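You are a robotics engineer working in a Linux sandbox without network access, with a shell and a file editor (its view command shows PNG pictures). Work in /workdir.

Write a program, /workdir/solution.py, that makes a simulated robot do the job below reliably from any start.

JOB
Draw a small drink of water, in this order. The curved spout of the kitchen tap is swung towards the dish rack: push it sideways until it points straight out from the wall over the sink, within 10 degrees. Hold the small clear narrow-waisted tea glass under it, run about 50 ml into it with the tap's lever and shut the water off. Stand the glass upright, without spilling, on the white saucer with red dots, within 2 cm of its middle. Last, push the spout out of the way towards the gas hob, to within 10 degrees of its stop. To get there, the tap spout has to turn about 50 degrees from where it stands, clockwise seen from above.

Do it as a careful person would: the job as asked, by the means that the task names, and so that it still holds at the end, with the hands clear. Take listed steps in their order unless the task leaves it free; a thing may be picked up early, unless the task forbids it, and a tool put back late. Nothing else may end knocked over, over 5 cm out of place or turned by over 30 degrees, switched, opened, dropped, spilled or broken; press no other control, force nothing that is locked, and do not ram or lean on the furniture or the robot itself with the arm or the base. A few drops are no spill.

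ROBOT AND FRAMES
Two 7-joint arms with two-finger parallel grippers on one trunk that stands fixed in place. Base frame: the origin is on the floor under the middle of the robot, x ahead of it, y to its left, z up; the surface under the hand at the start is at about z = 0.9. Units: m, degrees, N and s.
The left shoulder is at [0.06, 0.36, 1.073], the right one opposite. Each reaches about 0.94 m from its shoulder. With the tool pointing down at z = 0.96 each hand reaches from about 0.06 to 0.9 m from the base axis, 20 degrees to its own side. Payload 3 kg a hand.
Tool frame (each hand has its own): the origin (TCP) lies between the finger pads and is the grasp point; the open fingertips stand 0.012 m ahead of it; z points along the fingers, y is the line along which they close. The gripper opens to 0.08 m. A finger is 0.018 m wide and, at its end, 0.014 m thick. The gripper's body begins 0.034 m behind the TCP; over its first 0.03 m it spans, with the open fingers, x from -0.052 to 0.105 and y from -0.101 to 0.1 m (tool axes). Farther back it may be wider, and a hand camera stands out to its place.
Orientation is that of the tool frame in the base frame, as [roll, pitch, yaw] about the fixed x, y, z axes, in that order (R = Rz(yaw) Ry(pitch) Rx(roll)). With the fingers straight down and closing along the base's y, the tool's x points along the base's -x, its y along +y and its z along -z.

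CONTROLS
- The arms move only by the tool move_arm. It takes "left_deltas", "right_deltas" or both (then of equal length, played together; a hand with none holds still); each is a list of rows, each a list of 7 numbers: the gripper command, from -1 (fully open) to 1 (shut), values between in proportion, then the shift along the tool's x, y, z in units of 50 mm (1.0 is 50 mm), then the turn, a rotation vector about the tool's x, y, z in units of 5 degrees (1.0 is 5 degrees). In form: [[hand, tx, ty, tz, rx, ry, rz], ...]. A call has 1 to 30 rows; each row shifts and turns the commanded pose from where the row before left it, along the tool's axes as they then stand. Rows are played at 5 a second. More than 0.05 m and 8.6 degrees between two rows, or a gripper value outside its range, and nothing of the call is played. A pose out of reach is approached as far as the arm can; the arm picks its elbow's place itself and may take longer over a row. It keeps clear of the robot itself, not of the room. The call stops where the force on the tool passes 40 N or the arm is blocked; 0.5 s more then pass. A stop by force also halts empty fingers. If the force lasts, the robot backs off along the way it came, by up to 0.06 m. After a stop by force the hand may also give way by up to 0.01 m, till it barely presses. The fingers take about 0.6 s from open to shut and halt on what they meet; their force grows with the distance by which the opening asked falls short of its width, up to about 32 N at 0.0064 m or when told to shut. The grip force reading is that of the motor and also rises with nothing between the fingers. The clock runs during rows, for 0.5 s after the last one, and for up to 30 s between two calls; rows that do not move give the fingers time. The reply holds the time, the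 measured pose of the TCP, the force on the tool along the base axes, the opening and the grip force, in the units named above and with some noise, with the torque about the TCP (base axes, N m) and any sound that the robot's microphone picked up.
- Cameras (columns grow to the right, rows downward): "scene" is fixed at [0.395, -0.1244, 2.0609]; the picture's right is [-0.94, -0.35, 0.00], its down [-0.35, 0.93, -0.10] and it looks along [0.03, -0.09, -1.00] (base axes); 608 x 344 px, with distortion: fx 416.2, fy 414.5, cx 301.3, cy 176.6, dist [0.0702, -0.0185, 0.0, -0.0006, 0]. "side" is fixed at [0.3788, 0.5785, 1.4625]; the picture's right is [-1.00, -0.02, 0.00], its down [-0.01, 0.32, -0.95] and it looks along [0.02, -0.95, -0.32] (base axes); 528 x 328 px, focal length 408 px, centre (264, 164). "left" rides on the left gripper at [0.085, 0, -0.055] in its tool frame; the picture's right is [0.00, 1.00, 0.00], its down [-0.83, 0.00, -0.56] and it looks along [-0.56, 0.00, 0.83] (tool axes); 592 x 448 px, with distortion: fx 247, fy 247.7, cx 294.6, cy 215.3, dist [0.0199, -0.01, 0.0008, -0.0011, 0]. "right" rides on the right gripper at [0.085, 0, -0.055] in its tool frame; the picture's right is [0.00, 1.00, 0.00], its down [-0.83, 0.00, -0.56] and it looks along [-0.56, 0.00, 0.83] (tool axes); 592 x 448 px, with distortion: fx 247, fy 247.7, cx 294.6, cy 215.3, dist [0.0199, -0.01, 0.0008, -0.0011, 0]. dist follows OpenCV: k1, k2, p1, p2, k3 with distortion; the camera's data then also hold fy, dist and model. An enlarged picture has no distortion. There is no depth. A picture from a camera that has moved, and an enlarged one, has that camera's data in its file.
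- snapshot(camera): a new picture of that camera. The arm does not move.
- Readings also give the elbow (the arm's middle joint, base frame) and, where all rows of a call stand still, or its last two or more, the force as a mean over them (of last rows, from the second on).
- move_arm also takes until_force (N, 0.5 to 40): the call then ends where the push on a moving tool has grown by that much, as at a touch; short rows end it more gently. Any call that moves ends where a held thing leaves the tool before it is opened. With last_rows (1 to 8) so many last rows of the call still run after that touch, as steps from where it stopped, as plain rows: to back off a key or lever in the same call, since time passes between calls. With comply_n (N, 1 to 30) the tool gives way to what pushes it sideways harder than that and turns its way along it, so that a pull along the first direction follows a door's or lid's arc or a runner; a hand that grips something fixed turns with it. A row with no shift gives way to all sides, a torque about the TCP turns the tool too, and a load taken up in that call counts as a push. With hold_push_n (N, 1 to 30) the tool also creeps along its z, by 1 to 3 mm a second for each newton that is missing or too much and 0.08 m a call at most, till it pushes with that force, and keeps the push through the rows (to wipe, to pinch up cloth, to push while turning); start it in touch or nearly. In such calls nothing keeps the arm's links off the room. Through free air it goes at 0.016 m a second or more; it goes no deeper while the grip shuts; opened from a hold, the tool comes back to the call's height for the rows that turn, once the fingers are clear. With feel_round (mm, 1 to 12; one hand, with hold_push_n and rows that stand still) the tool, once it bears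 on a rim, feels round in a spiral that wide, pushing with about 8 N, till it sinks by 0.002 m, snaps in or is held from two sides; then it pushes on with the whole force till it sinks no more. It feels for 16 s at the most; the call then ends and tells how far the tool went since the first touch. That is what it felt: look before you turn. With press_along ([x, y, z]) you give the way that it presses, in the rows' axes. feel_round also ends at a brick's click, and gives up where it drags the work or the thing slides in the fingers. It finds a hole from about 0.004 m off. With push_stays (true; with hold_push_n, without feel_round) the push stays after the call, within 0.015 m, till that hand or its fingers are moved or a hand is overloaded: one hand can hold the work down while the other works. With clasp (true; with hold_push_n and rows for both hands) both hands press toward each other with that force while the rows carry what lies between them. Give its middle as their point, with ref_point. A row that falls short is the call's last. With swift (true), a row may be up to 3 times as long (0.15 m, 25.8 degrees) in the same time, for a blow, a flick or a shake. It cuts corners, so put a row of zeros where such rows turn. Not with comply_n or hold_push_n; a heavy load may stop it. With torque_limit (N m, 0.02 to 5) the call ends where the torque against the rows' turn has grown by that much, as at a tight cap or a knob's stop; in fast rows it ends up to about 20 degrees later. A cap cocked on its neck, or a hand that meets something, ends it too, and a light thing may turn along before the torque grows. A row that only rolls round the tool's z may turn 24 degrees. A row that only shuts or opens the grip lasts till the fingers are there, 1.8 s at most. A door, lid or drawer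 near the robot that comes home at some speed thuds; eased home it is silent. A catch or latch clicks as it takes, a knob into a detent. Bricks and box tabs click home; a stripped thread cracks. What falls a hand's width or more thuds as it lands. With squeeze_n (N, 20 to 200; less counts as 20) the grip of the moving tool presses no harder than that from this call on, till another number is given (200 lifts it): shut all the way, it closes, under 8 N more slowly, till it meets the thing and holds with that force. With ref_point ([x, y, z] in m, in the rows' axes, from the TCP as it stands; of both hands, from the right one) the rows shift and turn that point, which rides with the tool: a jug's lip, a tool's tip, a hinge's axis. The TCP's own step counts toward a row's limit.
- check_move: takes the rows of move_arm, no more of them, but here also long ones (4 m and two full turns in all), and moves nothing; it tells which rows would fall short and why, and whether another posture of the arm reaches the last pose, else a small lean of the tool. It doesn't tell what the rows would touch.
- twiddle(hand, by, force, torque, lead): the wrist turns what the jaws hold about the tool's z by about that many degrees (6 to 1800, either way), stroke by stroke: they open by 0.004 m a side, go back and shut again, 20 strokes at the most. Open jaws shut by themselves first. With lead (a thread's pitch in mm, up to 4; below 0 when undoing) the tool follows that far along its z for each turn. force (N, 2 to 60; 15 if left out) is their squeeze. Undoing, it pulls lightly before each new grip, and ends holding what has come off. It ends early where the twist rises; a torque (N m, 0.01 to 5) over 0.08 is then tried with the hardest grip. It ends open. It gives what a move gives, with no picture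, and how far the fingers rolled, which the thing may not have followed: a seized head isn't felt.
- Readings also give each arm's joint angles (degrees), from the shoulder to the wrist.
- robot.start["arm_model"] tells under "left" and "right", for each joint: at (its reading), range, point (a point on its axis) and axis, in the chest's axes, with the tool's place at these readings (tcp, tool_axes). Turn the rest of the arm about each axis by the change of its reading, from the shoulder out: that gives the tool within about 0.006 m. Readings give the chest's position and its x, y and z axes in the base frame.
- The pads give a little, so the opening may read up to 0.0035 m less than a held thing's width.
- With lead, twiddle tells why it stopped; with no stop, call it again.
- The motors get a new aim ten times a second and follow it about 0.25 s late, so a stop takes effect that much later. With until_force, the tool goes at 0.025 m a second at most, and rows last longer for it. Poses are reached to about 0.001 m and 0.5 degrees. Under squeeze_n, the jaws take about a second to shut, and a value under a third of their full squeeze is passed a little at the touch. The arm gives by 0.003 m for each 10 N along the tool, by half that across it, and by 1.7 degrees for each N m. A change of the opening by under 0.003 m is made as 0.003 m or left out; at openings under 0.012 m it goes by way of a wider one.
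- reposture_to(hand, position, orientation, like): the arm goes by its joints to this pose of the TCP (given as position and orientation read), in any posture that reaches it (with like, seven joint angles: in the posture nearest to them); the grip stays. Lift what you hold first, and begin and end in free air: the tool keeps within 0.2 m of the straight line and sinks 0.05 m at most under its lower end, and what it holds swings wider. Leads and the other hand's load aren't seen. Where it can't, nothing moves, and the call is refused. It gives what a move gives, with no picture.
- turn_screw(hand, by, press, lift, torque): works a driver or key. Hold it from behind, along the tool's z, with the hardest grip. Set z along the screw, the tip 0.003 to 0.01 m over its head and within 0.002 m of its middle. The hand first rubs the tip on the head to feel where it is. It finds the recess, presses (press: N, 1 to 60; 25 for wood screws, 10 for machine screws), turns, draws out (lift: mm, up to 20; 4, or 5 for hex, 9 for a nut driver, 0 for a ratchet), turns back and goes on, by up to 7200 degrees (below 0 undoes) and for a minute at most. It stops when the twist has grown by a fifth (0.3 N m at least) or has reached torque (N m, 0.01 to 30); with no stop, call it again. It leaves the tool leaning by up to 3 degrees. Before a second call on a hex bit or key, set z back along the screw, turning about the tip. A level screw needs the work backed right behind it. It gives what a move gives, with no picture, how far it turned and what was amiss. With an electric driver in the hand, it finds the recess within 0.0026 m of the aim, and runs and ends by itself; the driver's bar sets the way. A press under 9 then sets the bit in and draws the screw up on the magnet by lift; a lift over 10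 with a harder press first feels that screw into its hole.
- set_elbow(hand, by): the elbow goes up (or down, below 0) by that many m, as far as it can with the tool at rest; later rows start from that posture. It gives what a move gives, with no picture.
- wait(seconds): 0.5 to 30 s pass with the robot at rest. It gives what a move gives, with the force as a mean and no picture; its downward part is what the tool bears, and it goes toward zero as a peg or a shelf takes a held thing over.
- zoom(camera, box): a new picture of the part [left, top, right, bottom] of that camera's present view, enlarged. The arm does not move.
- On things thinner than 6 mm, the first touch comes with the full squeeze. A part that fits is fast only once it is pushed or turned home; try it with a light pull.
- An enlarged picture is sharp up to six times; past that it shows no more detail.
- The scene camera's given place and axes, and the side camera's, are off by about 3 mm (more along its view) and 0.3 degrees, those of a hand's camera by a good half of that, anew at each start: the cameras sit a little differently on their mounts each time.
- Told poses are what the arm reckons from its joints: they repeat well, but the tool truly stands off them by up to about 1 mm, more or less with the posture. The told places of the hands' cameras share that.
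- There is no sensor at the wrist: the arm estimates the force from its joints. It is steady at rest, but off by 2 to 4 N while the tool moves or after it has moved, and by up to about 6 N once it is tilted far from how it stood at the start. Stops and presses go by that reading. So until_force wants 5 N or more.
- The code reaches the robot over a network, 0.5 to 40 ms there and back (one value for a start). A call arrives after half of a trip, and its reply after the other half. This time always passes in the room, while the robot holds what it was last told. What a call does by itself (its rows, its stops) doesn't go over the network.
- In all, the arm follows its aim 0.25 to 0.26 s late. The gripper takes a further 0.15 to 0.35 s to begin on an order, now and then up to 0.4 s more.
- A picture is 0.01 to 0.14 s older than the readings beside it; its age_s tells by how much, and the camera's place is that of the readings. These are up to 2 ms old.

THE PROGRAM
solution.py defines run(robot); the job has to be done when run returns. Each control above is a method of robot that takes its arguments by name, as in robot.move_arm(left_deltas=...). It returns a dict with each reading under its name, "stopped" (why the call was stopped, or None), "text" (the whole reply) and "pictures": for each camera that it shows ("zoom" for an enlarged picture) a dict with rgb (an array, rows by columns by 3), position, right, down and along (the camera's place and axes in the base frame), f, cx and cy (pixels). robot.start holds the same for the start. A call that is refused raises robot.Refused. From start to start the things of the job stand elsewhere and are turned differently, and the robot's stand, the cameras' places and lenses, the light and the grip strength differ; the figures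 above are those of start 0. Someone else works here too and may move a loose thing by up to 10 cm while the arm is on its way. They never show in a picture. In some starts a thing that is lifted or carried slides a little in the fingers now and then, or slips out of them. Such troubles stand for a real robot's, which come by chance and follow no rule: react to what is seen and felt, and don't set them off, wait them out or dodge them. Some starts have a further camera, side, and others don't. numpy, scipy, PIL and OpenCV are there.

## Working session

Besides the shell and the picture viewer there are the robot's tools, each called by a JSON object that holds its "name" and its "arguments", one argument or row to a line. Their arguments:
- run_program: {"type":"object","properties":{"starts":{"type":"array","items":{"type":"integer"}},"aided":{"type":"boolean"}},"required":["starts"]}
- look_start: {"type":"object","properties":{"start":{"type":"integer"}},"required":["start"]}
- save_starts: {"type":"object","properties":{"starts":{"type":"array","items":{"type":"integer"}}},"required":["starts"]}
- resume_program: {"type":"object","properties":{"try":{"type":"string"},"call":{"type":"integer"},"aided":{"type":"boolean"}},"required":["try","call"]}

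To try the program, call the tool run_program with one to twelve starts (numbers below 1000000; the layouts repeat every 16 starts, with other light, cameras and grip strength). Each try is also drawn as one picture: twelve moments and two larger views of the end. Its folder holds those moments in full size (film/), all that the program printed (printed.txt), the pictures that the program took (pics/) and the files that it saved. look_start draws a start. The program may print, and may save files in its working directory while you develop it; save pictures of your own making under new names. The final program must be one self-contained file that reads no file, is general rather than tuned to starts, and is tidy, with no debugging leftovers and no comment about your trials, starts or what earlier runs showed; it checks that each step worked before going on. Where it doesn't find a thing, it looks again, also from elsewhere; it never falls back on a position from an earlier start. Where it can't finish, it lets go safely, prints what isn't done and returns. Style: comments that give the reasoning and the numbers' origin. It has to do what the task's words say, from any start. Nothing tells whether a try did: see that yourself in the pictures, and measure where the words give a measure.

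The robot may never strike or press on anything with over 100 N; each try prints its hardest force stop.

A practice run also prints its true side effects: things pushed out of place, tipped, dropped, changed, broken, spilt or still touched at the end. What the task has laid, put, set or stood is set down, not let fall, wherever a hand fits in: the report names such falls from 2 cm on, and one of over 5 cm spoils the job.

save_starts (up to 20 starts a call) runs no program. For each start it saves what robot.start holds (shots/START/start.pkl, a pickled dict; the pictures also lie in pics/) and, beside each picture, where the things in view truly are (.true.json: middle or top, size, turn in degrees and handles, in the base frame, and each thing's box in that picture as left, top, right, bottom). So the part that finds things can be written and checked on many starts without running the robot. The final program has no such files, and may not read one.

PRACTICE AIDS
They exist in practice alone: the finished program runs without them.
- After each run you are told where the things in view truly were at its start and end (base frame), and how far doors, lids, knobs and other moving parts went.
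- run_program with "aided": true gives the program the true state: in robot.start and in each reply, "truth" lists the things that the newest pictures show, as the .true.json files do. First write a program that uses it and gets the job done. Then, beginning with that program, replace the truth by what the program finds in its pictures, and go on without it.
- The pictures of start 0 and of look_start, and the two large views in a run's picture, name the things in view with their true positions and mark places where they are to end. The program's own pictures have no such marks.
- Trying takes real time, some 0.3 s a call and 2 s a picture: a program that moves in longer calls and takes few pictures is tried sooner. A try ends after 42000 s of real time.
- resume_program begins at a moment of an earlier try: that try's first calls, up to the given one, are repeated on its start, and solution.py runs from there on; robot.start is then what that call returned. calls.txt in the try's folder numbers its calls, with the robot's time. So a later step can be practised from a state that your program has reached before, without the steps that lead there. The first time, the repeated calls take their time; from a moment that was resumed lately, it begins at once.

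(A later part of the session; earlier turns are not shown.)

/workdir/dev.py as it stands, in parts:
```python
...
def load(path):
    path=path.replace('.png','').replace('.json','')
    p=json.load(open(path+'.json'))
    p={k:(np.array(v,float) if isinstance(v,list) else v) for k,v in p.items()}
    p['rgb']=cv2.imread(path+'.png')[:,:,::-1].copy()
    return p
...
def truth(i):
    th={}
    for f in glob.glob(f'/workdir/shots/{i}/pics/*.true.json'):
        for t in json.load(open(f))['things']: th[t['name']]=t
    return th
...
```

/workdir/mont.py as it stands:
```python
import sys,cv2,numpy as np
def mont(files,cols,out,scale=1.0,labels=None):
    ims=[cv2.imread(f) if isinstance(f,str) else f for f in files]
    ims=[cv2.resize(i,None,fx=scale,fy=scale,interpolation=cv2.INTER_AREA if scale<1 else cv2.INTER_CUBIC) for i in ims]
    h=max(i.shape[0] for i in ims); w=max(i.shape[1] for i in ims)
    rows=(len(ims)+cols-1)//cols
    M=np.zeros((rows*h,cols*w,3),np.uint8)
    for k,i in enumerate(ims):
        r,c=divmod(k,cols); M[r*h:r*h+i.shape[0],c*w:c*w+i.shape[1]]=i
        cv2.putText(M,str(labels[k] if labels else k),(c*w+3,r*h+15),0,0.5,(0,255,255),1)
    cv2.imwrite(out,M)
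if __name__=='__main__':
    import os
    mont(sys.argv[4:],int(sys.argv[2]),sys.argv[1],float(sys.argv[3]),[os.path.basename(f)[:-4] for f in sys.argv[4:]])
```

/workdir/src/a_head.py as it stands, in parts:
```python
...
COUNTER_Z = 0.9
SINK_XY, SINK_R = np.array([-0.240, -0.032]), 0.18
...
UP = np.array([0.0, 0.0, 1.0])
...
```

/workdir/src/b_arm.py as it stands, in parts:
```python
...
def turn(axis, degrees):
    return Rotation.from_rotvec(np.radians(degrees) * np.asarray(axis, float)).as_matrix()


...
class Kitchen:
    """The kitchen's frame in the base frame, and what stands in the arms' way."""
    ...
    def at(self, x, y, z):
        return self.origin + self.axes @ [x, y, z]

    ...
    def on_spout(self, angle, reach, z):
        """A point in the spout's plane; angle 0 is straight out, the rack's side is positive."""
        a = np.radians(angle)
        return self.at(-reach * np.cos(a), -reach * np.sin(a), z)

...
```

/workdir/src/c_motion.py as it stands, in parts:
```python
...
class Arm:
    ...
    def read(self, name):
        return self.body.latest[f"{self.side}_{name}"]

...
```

View /workdir/v/a.png

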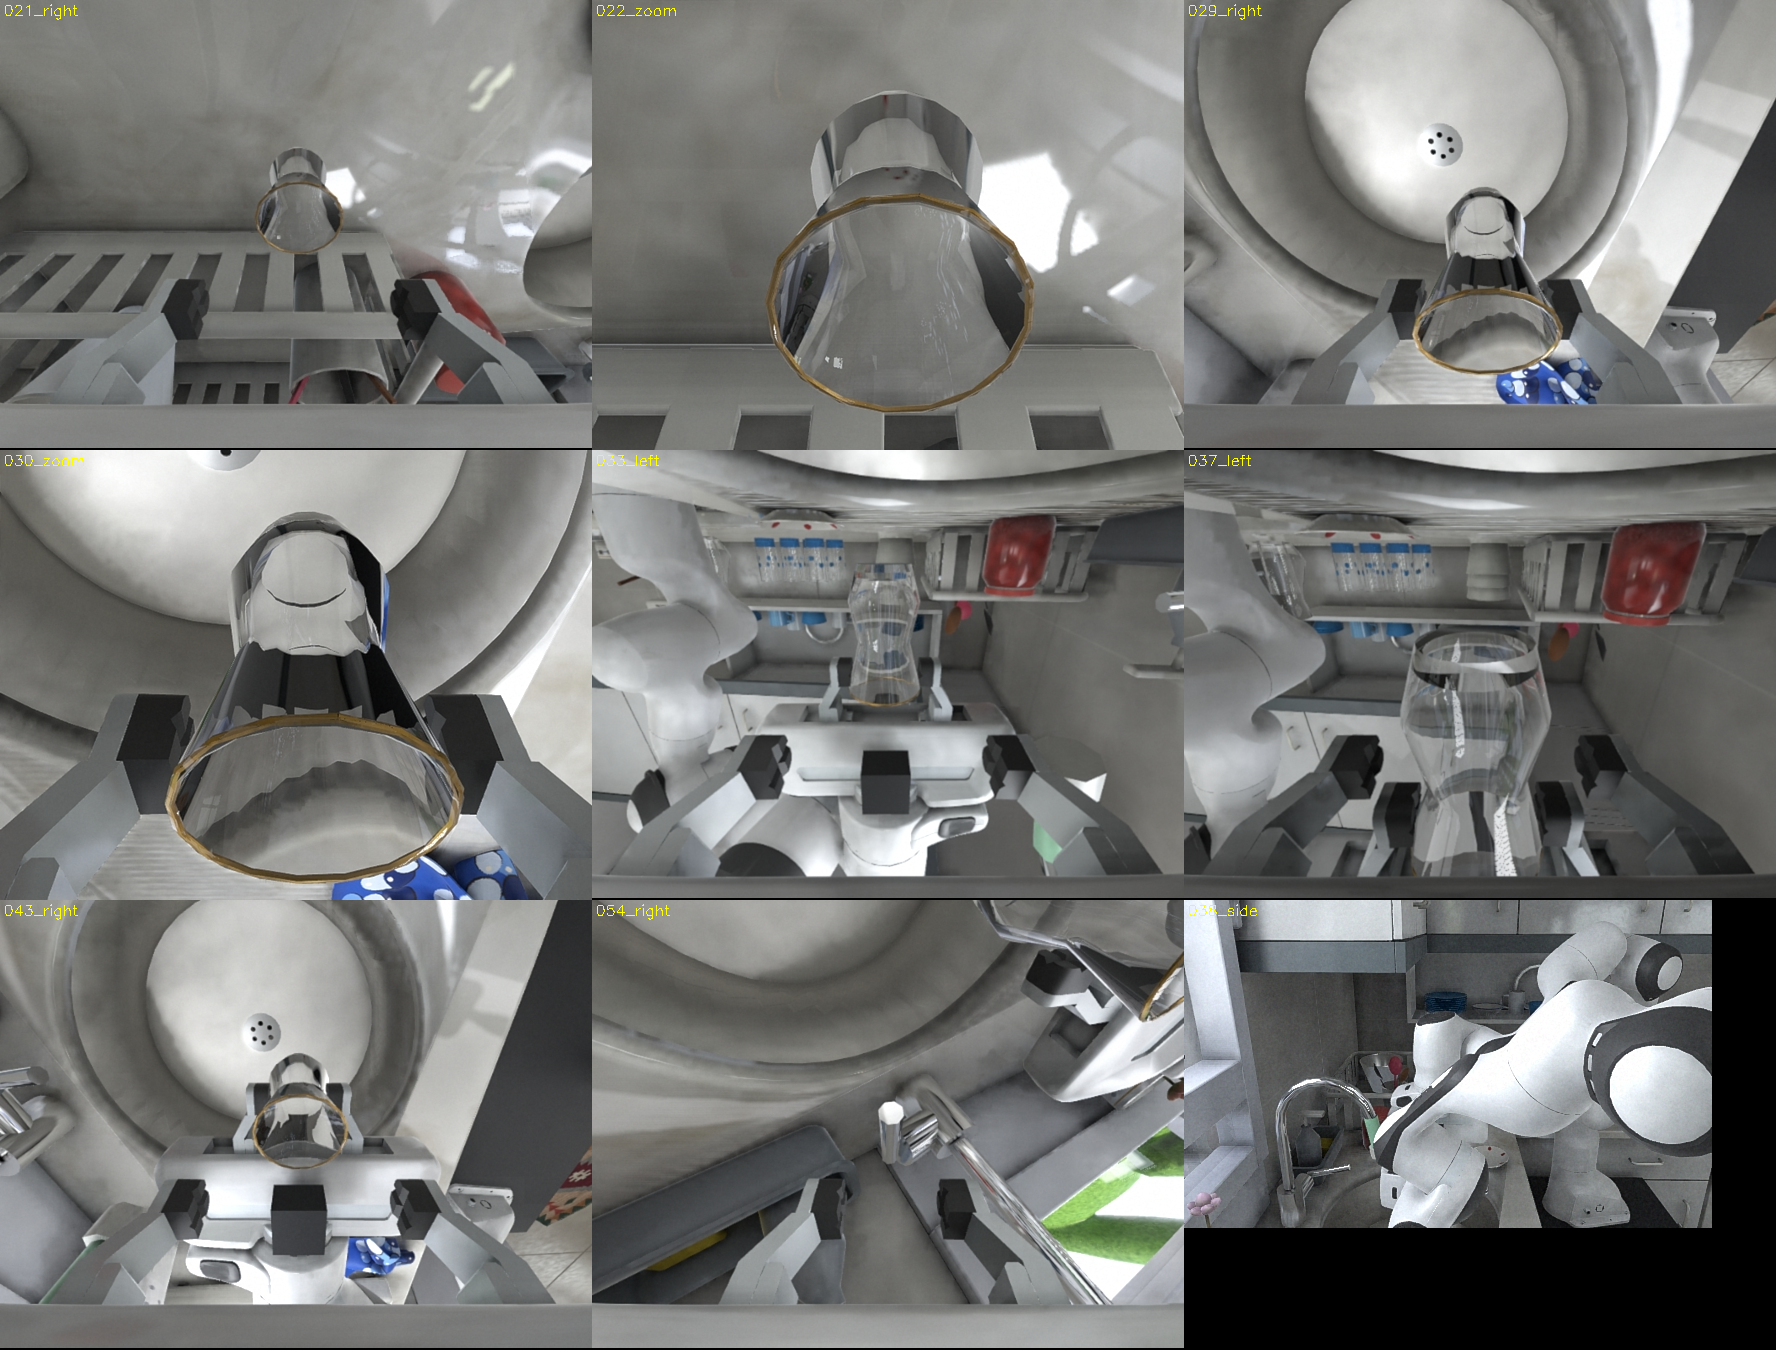

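```bash
cd /workdir; cat > src/d_sight.py <<'E'


# ---------------------------------------------------------------- seeing

def circle(count):
    """Unit vectors all round the level."""
    angles = np.arange(count) * 2 * np.pi / count
    return np.c_[np.cos(angles), np.sin(angles), np.zeros(count)]


class Picture:
    """A picture with its camera. The kitchen is mostly grey, so dividing by the median colour
    takes out the camera's brightness and colour cast."""

    def __init__(self, data):
        rgb = np.asarray(data["rgb"], np.float32) + 1
        self.rgb = rgb / np.median(rgb[::4, ::4], axis=(0, 1)).astype(np.float32)
        self.grey = self.rgb.mean(2)
        self.place = np.array(data["position"], float)
        self.axes = np.array([data["right"], data["down"], data["along"]], float)
        self.lens = np.array([[data["f"], 0, data["cx"] - 0.5],
                              [0, data.get("fy") or data["f"], data["cy"] - 0.5], [0, 0, 1]])
        self.dist = np.zeros(5) if data.get("dist") is None else np.array(data["dist"], float)

    def project(self, points):
        """Pixels (..., 2) of points (..., 3); what is out of the lens's field gets -1."""
        x, y, z = np.moveaxis((points - self.place) @ self.axes.T, -1, 0)
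        x, y = x / np.maximum(z, 1e-6), y / np.maximum(z, 1e-6)
        k1, k2, p1, p2, k3 = self.dist
        r2 = x * x + y * y
        scale = 1 + r2 * (k1 + r2 * (k2 + r2 * k3))
        bent = np.stack([x * scale + 2 * p1 * x * y + p2 * (r2 + 2 * x * x),
                         y * scale + 2 * p2 * x * y + p1 * (r2 + 2 * y * y)], -1)
        return np.where((r2 < 3.5)[..., None], bent * np.diag(self.lens)[:2] + self.lens[:2, 2], -1)

    def rays(self, pixels):
        flat = cv2.undistortPoints(np.array(pixels, float).reshape(-1, 1, 2), self.lens, self.dist)[:, 0]
        rays = np.c_[flat, np.ones(len(flat))] @ self.axes
        return rays / np.linalg.norm(rays, axis=1, keepdims=True)

    def on_level(self, pixels, z):
        rays = self.rays(pixels)
        return self.place + rays * (z - self.place[2]) / np.minimum(rays[:, 2:], -1e-6)

    def sample(self, image, points, outside=0.0):
        """The values of an image of this picture's size at a grid of points (rows, columns, 3)."""
        return cv2.remap(image, self.project(points).astype(np.float32), None, cv2.INTER_LINEAR,
                         borderValue=(outside,) * 4)

    def tint(self, red, green, blue):
        """A weighted sum of the colours, as a share of the brightness (damped in the dark)."""
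        return self.rgb @ np.float32([red, green, blue]) / (self.grey + 0.3)


def level_grid(middle, half, step, z):
    """Points of a level square; rows run along x and columns along y."""
    offsets = np.arange(-half, half + step / 2, step)
    x, y = np.meshgrid(middle[0] + offsets, middle[1] + offsets, indexing="ij")
    return np.dstack([x, y, np.full(x.shape, z)])


def ring_kernel(radius, step):
    """A soft ring that sums to one, and the outward directions on it."""
    offsets = level_grid((0, 0), (round(radius / step) + 3) * step, step, 0)
    distance = np.linalg.norm(offsets, axis=2)
    ring = np.exp(-((distance - radius) / step) ** 2 / 2)
    return np.float32(ring / ring.sum()), np.float32(offsets / np.maximum(distance, step)[..., None])


def find_yaw(pictures):
    """The kitchen's yaw: most level lines in it (sill, hob, rack, counter) run along or across
    the wall. A level line's direction doesn't depend on its height."""
    angles, weights = [], []
    for picture in pictures:
        # The hand's own straight edges fill the picture's lowest 40%.
        top = np.uint8(np.clip(picture.grey[:int(0.6 * len(picture.grey))] * 110, 0, 255))
        lines = cv2.createLineSegmentDetector().detect(top)[0]
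        if lines is not None:
            first, second = lines[:, 0, :2], lines[:, 0, 2:]
            normals = np.cross(picture.rays(first), picture.rays(second))
            angles += list(np.degrees(np.arctan2(normals[:, 1], normals[:, 0])))
            weights += list(np.minimum(np.linalg.norm(first - second, axis=1), 120) ** 2)
    if not angles:
        return None
    yaws = np.arange(-45, 45, 0.05)
    off = (np.array(angles) - yaws[:, None] + 45) % 90 - 45
    return yaws[(np.exp(-(off / 0.7) ** 2 / 2) @ weights).argmax()]


def find_sink(pictures):
    """The middle of the round sink, whose wall is darker than the counter; None if unseen."""
    step = 0.004
    grid = level_grid((0.55, 0), 0.75, step, COUNTER_Z)
    ring, outward = ring_kernel(SINK_R, step)
    shades = [np.log(cv2.GaussianBlur(picture.grey, (0, 0), 0.8)) for picture in pictures]
    votes = 0
    for picture, shade in zip(pictures, shades):
        slope = np.nan_to_num(np.gradient(picture.sample(shade, grid, np.nan)))
        slope /= np.hypot(*slope) + 0.02  # a faint edge counts nearly as much as a strong one
        votes += sum(cv2.filter2D(slope[i], -1, ring * outward[..., i]) for i in (0, 1))
    middle = grid[np.unravel_index(votes.argmax(), votes.shape)]
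    # Refine on the steepest brightening along 90 spokes.
    spokes, radii, edge = circle(90), SINK_R + np.arange(-0.012, 0.012, 0.0005), []
    for picture, shade in zip(pictures, shades):
        points = middle + radii[:, None] * spokes[:, None]
        rise = np.nan_to_num(np.gradient(picture.sample(shade, points, np.nan), axis=1))
        rise = cv2.blur(rise, (5, 1))
        edge += [row[r.argmax(), :2] for row, r in zip(points, rise) if r.max() > 0.005]
    if len(edge) < 30:
        return None
    fit = least_squares(lambda c: np.linalg.norm(edge - c, axis=1) - SINK_R, middle[:2],
                        loss="cauchy", f_scale=0.001)
    return fit.x if (np.abs(fit.fun) < 0.003).sum() >= 30 else None


def find_spout(picture, kitchen):
    """The spout's angle: where the mint sleeve fills its outline best. None if unseen."""
    mint = np.float32((picture.tint(-1, 1, 0) > 0.1) & (picture.tint(-1, 0, 1) > 0)
                      & (picture.tint(0, 1, -1) > 0.03))
    angles = np.arange(-70, 80, 0.25)
    axis = np.array([[kitchen.on_spout(a, reach, z) for reach, z in np.linspace(*SLEEVE, 9)[1:-1]]
                     for a in angles])
    across = np.cross(axis - picture.place, (axis[:, -1] - axis[:, 0])[:, None])
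    across /= np.linalg.norm(across, axis=2, keepdims=True)
    # The weight falls off to the sides, so that the best angle is the one that centres the sleeve.
    shares = np.linspace(-1.3, 1.3, 14)
    weights = np.cos(shares / 1.4 * np.pi / 2)
    filled = sum(w * picture.sample(mint, axis + s * SLEEVE_R * across).mean(1)
                 for s, w in zip(shares, weights)) / weights.sum()
    best = filled.max()
    return angles[filled > 0.9 * best].mean() if best > 0.5 else None


def gold_lines(picture):
    """How much each pixel lies on a thin golden line; wide yellow or brown things drop out."""
    gold = np.minimum(picture.tint(0, 1, -1), picture.tint(0.7, 0, -0.7))
    width = int(picture.lens[0, 0] / 22) | 1  # the gilding's 2 mm at 0.045 m, its nearest
    return cv2.morphologyEx(cv2.GaussianBlur(gold, (0, 0), 0.6), cv2.MORPH_TOPHAT, np.ones((width, width)))


def find_rim(picture, near, within):
    """The middle of the glass's gilt rim on the level of a point near it. None if unseen."""
    step = 0.001
    grid = level_grid(near, within + RIM_R, step, near[2])
    gold = np.clip(picture.sample(gold_lines(picture), grid) / 0.1, 0, 1)
    # A ring of gold with none just inside or outside it.
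    on, inside, outside = (cv2.filter2D(gold, -1, ring_kernel(RIM_R + d, step)[0]) for d in (0, -0.007, 0.007))
    score = on - (inside + outside) / 2
    best = np.unravel_index(score.argmax(), score.shape)
    find_rim.score = score[best]
    return grid[best] if score[best] > 0.2 else None


def fit_rim(picture, middle, axis=UP):
    """The rim's middle and the glass's axis in space, from a close picture and a guess at them:
    the rim's known size gives its distance, and its oval gives its tilt. None if unseen."""
    gold = gold_lines(picture)
    rows, columns = np.nonzero(gold > 0.12)
    if len(rows) < 40:
        return None
    rays = picture.rays(np.c_[columns, rows])
    sideways = np.linalg.svd(np.array([axis]))[2][1:]

    def unpack(x):
        tilted = axis + x[3:] @ sideways
        return middle + x[:3], tilted / np.linalg.norm(tilted)

    def off_rim(x, rays):
        """Each ray's distance from the rim, across the line of sight."""
        centre, normal = unpack(x)
        spoke = picture.place - centre + rays * ((centre - picture.place) @ normal / (rays @ normal))[:, None]
        length = np.linalg.norm(spoke, axis=1)
        across = np.cross(np.cross(normal, spoke), rays)
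        return (length - RIM_R) * np.abs((across * spoke).sum(1)) / (np.linalg.norm(across, axis=1) * length)

    x = np.zeros(5)
    for gate in (0.012, 0.005, 0.002):
        close = rays[np.abs(off_rim(x, rays)) < gate]
        if len(close) < 40:
            return None
        x = least_squares(off_rim, x, args=(close,), loss="soft_l1", f_scale=gate / 4, x_scale=[1, 1, 1, 30, 30]).x
    centre, normal = unpack(x)
    plane = np.linalg.svd(np.array([normal]))[2][1:]
    ring = centre + RIM_R * circle(48)[:, :2] @ plane
    fit_rim.score = (picture.sample(cv2.dilate(gold, np.ones((3, 3))), ring[None]) > 0.12).mean()
    return (centre, normal) if fit_rim.score > 0.6 else None


def find_saucer(picture):
    """The saucer's middle, from the ring of six red dots on it. None if unseen."""
    red = np.uint8(picture.tint(1, -1, 0) > 0.22)
    _, _, stats, pixels = cv2.connectedComponentsWithStats(red)
    if len(pixels) < 4:
        return None
    dots = picture.on_level(pixels[1:], DOTS_Z)
    # A dot is about 0.01 m across; the red jar and the spoons are far larger.
    sizes = np.sqrt(stats[1:, 4]) * ((dots - picture.place) @ picture.axes[2]) / picture.lens[0, 0]
    dots = dots[(sizes > 0.003) & (sizes < 0.016), :2]
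    best = []
    for first in dots:
        for second in dots[np.abs(np.linalg.norm(dots - first, axis=1) - DOTS_R) < 0.005]:
            # Two neighbours on a ring of six form an even triangle with its middle.
            middle = first + turn(UP, 60)[:2, :2] @ (second - first)
            ring = np.array([middle + turn(UP, a)[:2, :2] @ (first - middle) for a in range(0, 360, 60)])
            on_ring = dots[np.linalg.norm(dots[:, None] - ring, axis=2).min(1) < 0.006]
            if len(on_ring) > len(best):
                best, guess = on_ring, middle
    find_saucer.score = len(best)
    if len(best) < 4:
        return None
    fit = least_squares(lambda c: np.linalg.norm(best - c, axis=1) - DOTS_R, guess)
    find_saucer.r = np.linalg.norm(best - fit.x, axis=1).mean()
    return np.array([*fit.x, COUNTER_Z])
E
cat >> src/a_head.py <<'E'
SLEEVE, SLEEVE_R = np.array([(0.177, 1.065), (0.167, 1.125)]), 0.014
RIM_R, GLASS_H = 0.0262, 0.086
DOTS_R, DOTS_Z = 0.041, 0.915
E
cat > sight.py <<'E'
exec(open('/workdir/src/a_head.py').read()+open('/workdir/src/b_arm.py').read()+open('/workdir/src/d_sight.py').read())
import dev,pickle,glob,json,time
def P(path): return Picture(dev.load(path))
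E
cat > t9.py <<'E'
from sight import *
E=[]
for i in range(36):
    st=pickle.load(open(f'shots/{i}/start.pkl','rb')); t=dev.truth(i)
    ps=[Picture(st['pictures'][h]) for h in('left','right')]
    t0=time.time(); yaw=find_yaw(ps); s=find_sink(ps); T=np.array(t['tap spout']['pivot'][:2])
    each=[find_sink([p]) for p in ps]
    k=Kitchen(s-turn(UP,yaw)[:2,:2]@SINK_XY,yaw)
    a=[find_spout(p,k) for p in ps]
    g=find_rim(ps[1],k.at(-0.38,-0.41,0.986),0.25); sa=find_saucer(ps[1])
    f=lambda v,n:None if v is None or n not in t else ((v[:2]-t[n]['centre'][:2])*1000).round(1)
    print(i,'yaw %.2f'%yaw,'sink',((s-SINK_XY-T)*1000).round(1),[None if e is None else ((e-SINK_XY-T)*1000).round(1).tolist() for e in each],'tap',((k.origin[:2]-T)*1000).round(1),'spout',[x and round(float(x),1) for x in a],'glass',f(g,'tea glass'),'%.2f'%find_rim.score,'saucer',f(sa,'tea saucer'),find_saucer.score,'%.4f'%find_saucer.r,'%.1fs'%(time.time()-t0))
    E.append([yaw,*(s-SINK_XY-T)*1000,*(k.origin[:2]-T)*1000])
print(np.mean(E,0),np.std(E,0))
E
python3 t9.py
```

```text
0 yaw -0.25 sink [1.7 6.3] [[2.5, 7.0], [1.3, 0.2]] tap [1.9 5.2] spout [49.2, 50.9] glass [0.9 4.7] 0.37 saucer [2.5 3.4] 6 0.0415 0.3s
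1 yaw -0.15 sink [2.4 6.1] [[2.4, 6.7], [2.4, -1.7]] tap [2.5 5.5] spout [49.6, 50.9] glass None 0.10 saucer [0.6 3. ] 6 0.0415 0.2s
2 yaw -0.05 sink [1.3 5.3] [[1.2, 7.1], [2.5, 1.9]] tap [1.4 5. ] spout [49.4, 51.2] glass [-0.2  2.2] 0.33 saucer [0.8 3.7] 6 0.0416 0.2s
3 yaw 0.15 sink [0.9 5.3] [[0.4, 6.0], [2.1, -0.8]] tap [0.9 5.9] spout [49.1, 50.8] glass [1.7 0.8] 0.56 saucer [4.  0.9] 6 0.0417 0.2s
4 yaw -0.30 sink [4.5 6.9] [[4.6, 7.4], [-0.1, -5.0]] tap [4.7 5.6] spout [51.6, 51.5] glass [-0.7 -1.6] 0.49 saucer [-0.1 -2. ] 6 0.0418 0.2s
5 yaw -0.05 sink [1.4 4.1] [[0.6, 4.6], [5.1, -1.9]] tap [1.4 3.9] spout [52.4, 51.5] glass [ 0.8 -1.9] 0.38 saucer [4.4 3.5] 6 0.0406 0.2s
6 yaw -0.20 sink [0.6 2.5] [[-0.0, 3.4], [1.4, -0.1]] tap [0.7 1.7] spout [51.8, 51.4] glass [ 0.1 -0.2] 0.54 saucer [-3.5  1.4] 6 0.0418 0.2s
7 yaw -0.10 sink [1.5 7.3] [[1.5, 9.0], [1.1, 2.1]] tap [1.6 6.9] spout [52.1, 52.2] glass [-1.3  1.4] 0.33 saucer [-3.   0.9] 5 0.0417 0.2s
8 yaw -0.10 sink [1.4 9.3] [[1.4, 10.0], [2.9, 0.8]] tap [1.4 8.9] spout [52.0, 53.2] glass [0.5 1.3] 0.34 saucer [ 1.2 -2. ] 6 0.0417 0.2s
9 yaw 0.10 sink [1.8 5.4] [[0.3, 6.6], [4.5, 3.8]] tap [1.8 5.8] spout [52.5, 52.5] glass [ 2.3 -2. ] 0.33 saucer [ 2.9 -0.3] 6 0.0419 0.2s
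10 yaw -0.15 sink [-1.1  3.8] [[-1.9, 4.4], [2.1, -0.2]] tap [-1.1  3.2] spout [51.5, 51.5] glass [-0.3  1. ] 0.40 saucer [-1.4  3.8] 6 0.0419 0.2s
11 yaw -0.00 sink [3.8 2.2] [[3.7, 2.8], [3.4, -4.1]] tap [3.8 2.2] spout [51.2, 49.2] glass [ 1.6 -1. ] 0.40 saucer [-0.1  1.9] 6 0.0417 0.2s
12 yaw -0.00 sink [3.8 7.9] [[3.8, 8.7], [3.2, -2.4]] tap [3.8 7.9] spout [52.0, 51.5] glass [1.6 1.7] 0.31 saucer [2.8 1.6] 6 0.0415 0.2s
13 yaw -0.05 sink [2.7 1.7] [[2.3, 5.8], [2.7, 0.4]] tap [2.7 1.5] spout [48.1, 50.6] glass [ 2.2 -0.4] 0.30 saucer [-0.6  2. ] 6 0.0416 0.2s
14 yaw -0.20 sink [2.5 6.1] [[2.3, 7.0], [3.6, 0.6]] tap [2.6 5.2] spout [52.2, 50.4] glass [-3.   2.3] 0.60 saucer [1.1 3.6] 6 0.0418 0.2s
15 yaw -0.00 sink [2.9 3.4] [[3.3, 3.9], [0.8, 0.1]] tap [2.9 3.4] spout [53.0, 49.8] glass None 0.12 saucer [-0.3 -0.9] 6 0.0414 0.2s
16 yaw -0.20 sink [-1.   0.7] [[3.9, 3.4], [-1.6, -0.1]] tap [-0.9 -0.1] spout [49.9, 50.5] glass [-3.5  1. ] 0.45 saucer [-1.6  2. ] 6 0.0417 0.2s
17 yaw -0.15 sink [ 5.2 -1.1] [[2.0, 4.5], [5.6, -2.8]] tap [ 5.3 -1.8] spout [50.6, 49.6] glass None 0.12 saucer [1.2 5.3] 6 0.0413 0.2s
18 yaw -0.10 sink [-1.7  6. ] [[-2.2, 7.0], [1.6, 2.4]] tap [-1.6  5.6] spout [51.6, 52.4] glass [-1.5  2.1] 0.40 saucer [-0.4  3.5] 6 0.0417 0.2s
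19 yaw -0.10 sink [-0.6  5.2] [[-2.2, 7.7], [-3.2, 0.3]] tap [-0.6  4.8] spout [51.6, 51.2] glass [-0.5  1.3] 0.29 saucer [-0.1  3.7] 6 0.0416 0.2s
20 yaw -0.40 sink [4.4 4.1] [[3.9, 6.9], [4.6, 3.8]] tap [4.6 2.4] spout [49.6, 51.1] glass [0.6 1.9] 0.40 saucer [1.6 2.3] 6 0.0418 0.2s
21 yaw -0.25 sink [1.6 7.8] [[0.7, 9.1], [4.1, -1.8]] tap [1.7 6.8] spout [52.6, 54.1] glass [-2.2 -0.7] 0.39 saucer [0.2 5.4] 6 0.0415 0.2s
22 yaw -0.20 sink [2.3 4.1] [[0.4, 5.4], [2.5, 3.3]] tap [2.4 3.3] spout [52.2, 51.0] glass [-0.3  3.4] 0.40 saucer [-3.6  3. ] 6 0.0418 0.2s
23 yaw 0.15 sink [-0.6  4.5] [[0.2, 4.8], [-5.7, 0.1]] tap [-0.7  5.1] spout [53.6, 50.6] glass [-3.8  0.9] 0.43 saucer [-8.3  0.3] 6 0.0415 0.2s
24 yaw -0.20 sink [0.4 4.3] [[-0.3, 4.8], [5.9, 2.7]] tap [0.5 3.5] spout [51.2, 52.1] glass [0.9 0.6] 0.49 saucer [ 2.2 -2. ] 6 0.0419 0.2s
25 yaw -0.20 sink [-0.2  4.4] [[-1.0, 6.2], [0.2, 0.1]] tap [-0.1  3.5] spout [51.9, 51.4] glass [-2.7 -0.3] 0.27 saucer [-3.   1.2] 6 0.0415 0.2s
26 yaw -0.00 sink [2.8 3.2] [[3.8, 3.4], [1.2, 2.2]] tap [2.8 3.2] spout [51.1, 50.4] glass [0.6 3. ] 0.63 saucer [-1.9  5.1] 6 0.0418 0.2s
27 yaw -0.00 sink [-1.1  5.5] [[-1.4, 5.8], [4.3, -3.7]] tap [-1.1  5.5] spout [52.4, 52.0] glass [ 2.7 -0.7] 0.51 saucer [0.5 0.7] 6 0.0417 0.2s
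28 yaw -0.25 sink [-2.5  3.3] [[-3.4, 4.1], [3.6, -4.0]] tap [-2.4  2.3] spout [None, 51.8] glass [0.6 1.8] 0.32 saucer [2.4 1. ] 6 0.0415 0.2s
29 yaw -0.30 sink [3.  2.8] [[2.0, 3.4], [4.9, 4.2]] tap [3.1 1.5] spout [None, 50.2] glass [1.8 1.3] 0.38 saucer [-1.3  5.6] 6 0.0413 0.2s
30 yaw -0.35 sink [0.1 4.6] [[-1.3, 5.9], [4.8, -5.6]] tap [0.3 3.1] spout [None, 52.4] glass [ 1.6 -0.8] 0.46 saucer [ 5.1 -1.4] 6 0.0416 0.2s
31 yaw -0.20 sink [-0.1  4.8] [[-0.5, 6.0], [1.5, -1.7]] tap [0.  3.9] spout [51.9, 52.0] glass [1.4 0.1] 0.26 saucer [ 1.6 -1. ] 5 0.0411 0.2s
32 yaw -0.15 sink [0.6 6.3] [[0.7, 6.8], [0.9, 3.2]] tap [0.7 5.6] spout [51.0, 51.8] glass [-0.5 -1.6] 0.41 saucer [-0.3  1.3] 6 0.0420 0.2s
33 yaw -0.20 sink [3.  2.2] [[2.9, 2.9], [2.1, -2.3]] tap [3.1 1.4] spout [53.1, 50.0] glass None 0.15 saucer [-2.1  4.6] 6 0.0416 0.2s
34 yaw 0.10 sink [3.8 4.5] [[4.1, 5.6], [3.3, 0.5]] tap [3.7 4.9] spout [51.4, 50.6] glass [0.3 2.1] 0.51 saucer [1.4 3.1] 6 0.0416 0.2s
35 yaw -0.20 sink [-2.7  3.3] [[-7.6, 11.4], [-4.0, 1.1]] tap [-2.6  2.5] spout [49.9, 50.6] glass [-2.2  1.6] 0.51 saucer [-2.5  2.4] 6 0.0415 0.2s
[-0.1264  1.3614  4.5602  1.4308  4.0306] [0.1331 1.9828 2.0659 1.9824 2.1739]
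```

```bash
cd /workdir; cat > t10.py <<'E'
from sight import *
from mont import mont
ims=[]
for h in('left','right'):
    acc=0;n=0
    for i in range(36):
        st=pickle.load(open(f'shots/{i}/start.pkl','rb')); t=dev.truth(i)
        p=Picture(st['pictures'][h]); T=np.array(t['tap spout']['pivot'][:2])
        g=level_grid(T+SINK_XY,0.22,0.0005,0.9)
        im=p.sample(p.grey,g,np.nan); acc=acc+np.nan_to_num(im); n=n+np.isfinite(im)
    a=acc/np.maximum(n,1); im=cv2.cvtColor(np.uint8(np.clip((a-0.4)*230,0,255)),cv2.COLOR_GRAY2BGR)
    for v in circle(72): cv2.circle(im,(int(round(440+360*v[1])),int(round(440+360*v[0]))),1,(0,0,255),-1)
    ims.append(im)
mont(ims,2,'v/a.png')
E
python3 t10.py; sed -i 's/data\["cx"\] - 0.5/data["cx"]/; s/data\["cy"\] - 0.5/data["cy"]/' src/d_sight.py; python3 t9.py | tail -8
```

```text
29 yaw -0.35 sink [2.1 1.8] [[1.1, 2.1], [3.2, 2.4]] tap [2.2 0.3] spout [None, 50.2] glass [0.5 0.5] 0.37 saucer [-2.1  4.9] 6 0.0413 0.2s
30 yaw -0.35 sink [-1.5  3.2] [[-3.5, 5.1], [3.7, -6.9]] tap [-1.3  1.7] spout [None, 52.4] glass [ 1.  -1.2] 0.46 saucer [ 4.4 -2.4] 6 0.0415 0.2s
31 yaw -0.20 sink [-1.   3.2] [[-1.9, 5.3], [-0.2, -2.9]] tap [-0.9  2.3] spout [51.5, 51.8] glass [0.5 0.5] 0.26 saucer [ 0.6 -1.9] 5 0.0411 0.2s
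32 yaw -0.25 sink [-0.3  5.4] [[-0.1, 6.0], [-0.4, 1.5]] tap [-0.2  4.3] spout [50.6, 51.8] glass [-1.2 -2.2] 0.41 saucer [-1.1  0.3] 6 0.0419 0.2s
33 yaw -0.25 sink [2.  1.5] [[2.0, 2.0], [0.9, -4.0]] tap [2.2 0.5] spout [53.1, 50.0] glass None 0.15 saucer [-3.   3.8] 6 0.0415 0.2s
34 yaw 0.05 sink [2.9 3.4] [[3.1, 4.7], [2.3, -1.0]] tap [2.9 3.7] spout [51.6, 50.5] glass [0.  1.1] 0.50 saucer [0.6 2.1] 6 0.0416 0.2s
35 yaw -0.20 sink [-3.9  1.5] [[-2.7, 4.5], [-5.3, -0.6]] tap [-3.8  0.6] spout [49.2, 50.5] glass [-3.4  0.8] 0.51 saucer [-3.6  1.5] 6 0.0414 0.2s
[-0.1681  0.4471  3.0508  0.5392  2.3466] [0.1375 1.9696 2.3874 1.9722 2.4906]
```

View /workdir/v/a.png

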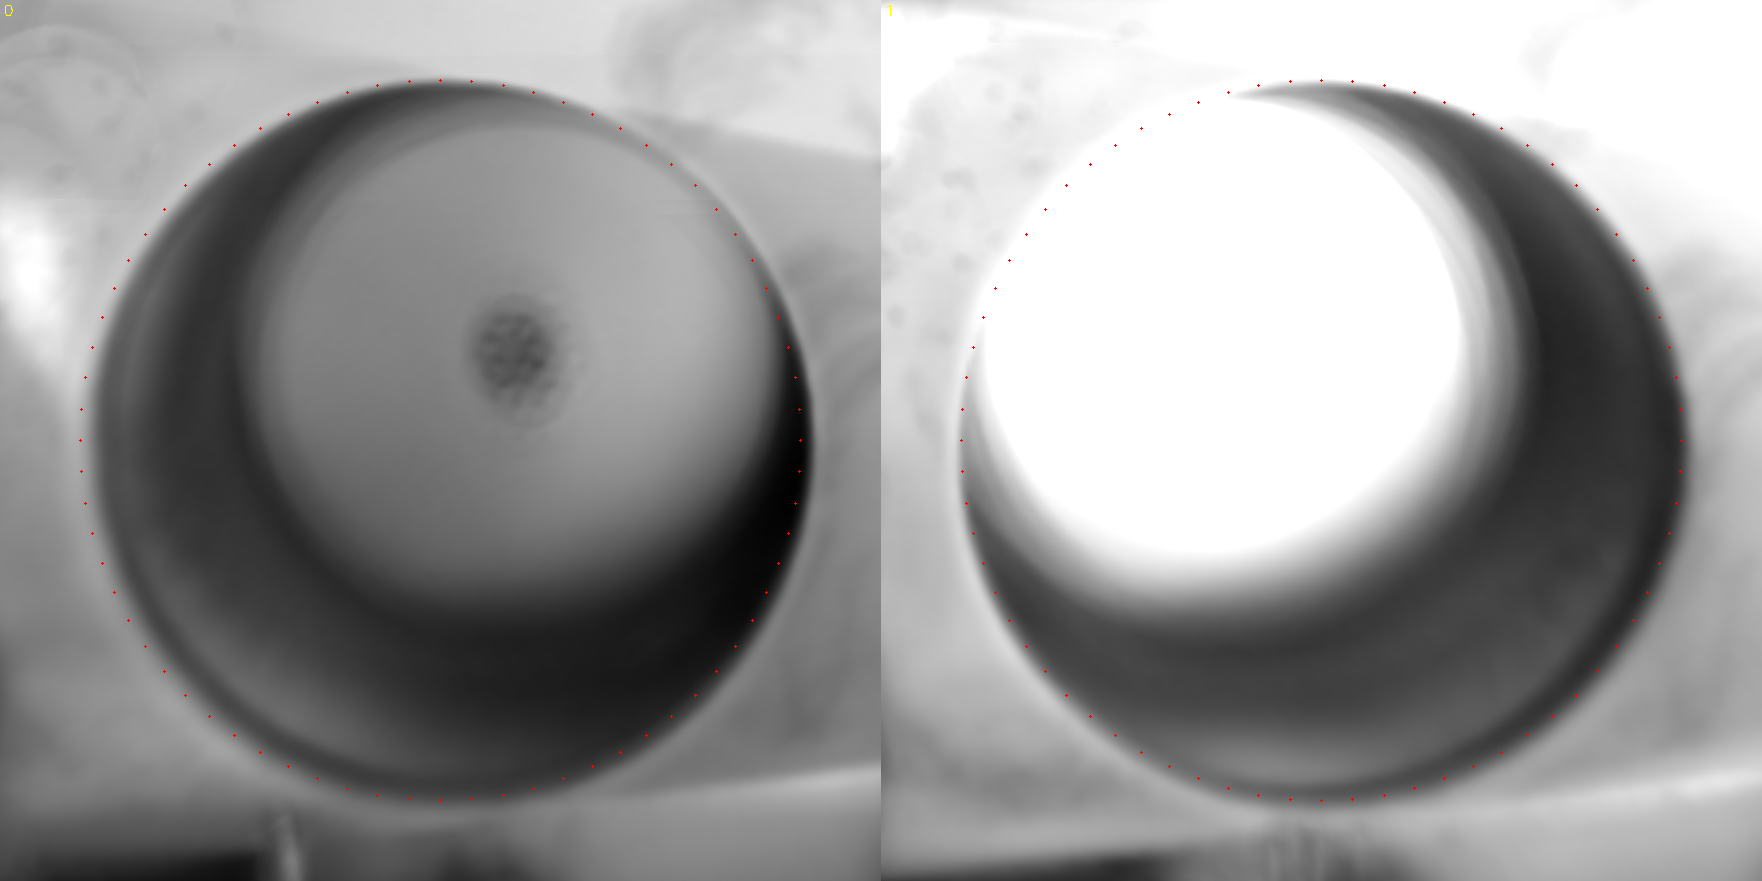

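```bash
cd /workdir; cat > t11.py <<'E'
import sight
from sight import *
for off in (0,-0.5):
    rows=[];G=[];S=[]
    for i in range(36):
        st=pickle.load(open(f'shots/{i}/start.pkl','rb')); t=dev.truth(i); T=np.array(t['tap spout']['pivot'][:2])
        for h in('left','right'):
            p=Picture(st['pictures'][h]); p.lens[:2,2]+=off
            shade=np.log(cv2.GaussianBlur(p.grey,(0,0),0.8))
            middle=np.r_[T+SINK_XY+[0,0.004],0.9]
            spokes, radii = circle(90), SINK_R + np.arange(-0.012, 0.012, 0.0005)
            points = middle + radii[:, None] * spokes[:, None]
            rise = cv2.blur(np.nan_to_num(np.gradient(p.sample(shade, points, np.nan), axis=1)),(5,1))
            for row,r in zip(points,rise):
                if r.max()>0.005: rows.append([*(row[r.argmax()]-[*T,0]),*(p.place-[*T,0])])
            sa=find_saucer(p)
            if sa is not None and 'tea saucer' in t: S.append([*(sa[:2]-t['tea saucer']['centre'][:2]),*((sa[:2]-p.place[:2])/(p.place[2]-0.915))])
            g=find_rim(p,np.array([*t['tea glass']['centre'][:2],0.986]),0.02)
            if g is not None: G.append([*(g[:2]-t['tea glass']['centre'][:2]),*((g[:2]-p.place[:2])/(p.place[2]-0.986))])
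    A=np.array(rows)
    def res(x):
        X=A[:,3:]+(A[:,:3]-A[:,3:])*((x[2]-A[:,5])/(0.9-A[:,5]))[:,None]
        return np.linalg.norm(X[:,:2]-x[:2],axis=1)-x[3]
    f=least_squares(res,[-0.24,-0.03,0.9,0.18],loss='soft_l1',f_scale=0.002); print(off,f.x,np.std(f.fun))
    for n,E in(('glass',G),('saucer',S)):
        E=np.array(E); M=np.r_[np.c_[np.ones(len(E)),np.zeros(len(E)),E[:,2]],np.c_[np.zeros(len(E)),np.ones(len(E)),E[:,3]]]
        x=np.linalg.lstsq(M,np.r_[E[:,0],E[:,1]],rcond=None)[0]; print(n,len(E),'bias mm',x[:2]*1000,'dz',x[2]*1000,'sd',np.std(M@x-np.r_[E[:,0],E[:,1]])*1000)
E
python3 t11.py
```

```text
0 [-0.2361 -0.0298  0.8905  0.1828] 0.0027130717522707635
glass 40 bias mm [ 0.8896 -1.9542] dz -7.598560862777401 sd 5.541975828698321
saucer 57 bias mm [-6.48   17.4827] dz 15.4443719433231 sd 53.83512203068827
-0.5 [-0.2351 -0.0287  0.8912  0.1829] 0.0027545205017379102
glass 40 bias mm [ 1.6468 -0.9638] dz -7.06654838078663 sd 5.489027993902519
saucer 57 bias mm [-5.7069 18.4113] dz 15.981474443097255 sd 53.8190987188539
```

```bash
cd /workdir; cat > t12.py <<'E'
from sight import *
for off in (0,-0.5):
    G=[];S=[]
    for i in range(36):
        st=pickle.load(open(f'shots/{i}/start.pkl','rb')); t=dev.truth(i)
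        for h in('left','right'):
            p=Picture(st['pictures'][h]); p.lens[:2,2]+=off
            sa=find_saucer(p)
            if sa is not None:
                e=sa[:2]-t['tea saucer']['centre'][:2]
                if np.linalg.norm(e)>0.01: print('saucer',i,h,e,find_saucer.score,sa[:2]-t['tap spout']['pivot'][:2])
                else: S.append([*e,*((sa[:2]-p.place[:2])/(p.place[2]-0.915))])
            g=find_rim(p,np.array([*t['tea glass']['centre'][:2],0.986]),0.02)
            if g is not None:
                e=g[:2]-t['tea glass']['centre'][:2]
                if np.linalg.norm(e)>0.008: print('glass',i,h,e,find_rim.score)
                else: G.append([*e,*((g[:2]-p.place[:2])/(p.place[2]-0.986))])
    for n,E in(('glass',G),('saucer',S)):
        E=np.array(E); M=np.r_[np.c_[np.ones(len(E)),np.zeros(len(E)),E[:,2]],np.c_[np.zeros(len(E)),np.ones(len(E)),E[:,3]]]
        x=np.linalg.lstsq(M,np.r_[E[:,0],E[:,1]],rcond=None)[0]; print(off,n,len(E),'bias mm',x[:2]*1000,'dz',x[2]*1000,'sd',np.std(M@x-np.r_[E[:,0],E[:,1]])*1000)
E
python3 t12.py
```

```text
glass 23 left [0.0198 0.0458] 0.23410287
saucer 29 left [-0.1535  0.5626] 4 [-0.5445  0.0426]
0 glass 39 bias mm [-0.5622 -0.8172] dz -2.935508283534461 sd 1.931729441159871
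0 saucer 56 bias mm [-0.5776  0.4257] dz -4.208927580942527 sd 2.431936996195411
glass 23 left [0.0208 0.0458] 0.2411173
saucer 29 left [-0.1529  0.5633] 4 [-0.5439  0.0433]
-0.5 glass 39 bias mm [0.1918 0.1548] dz -2.45144923146422 sd 1.880360284476487
-0.5 saucer 56 bias mm [0.2244 1.401 ] dz -3.6320088521850162 sd 2.421379691880154
```

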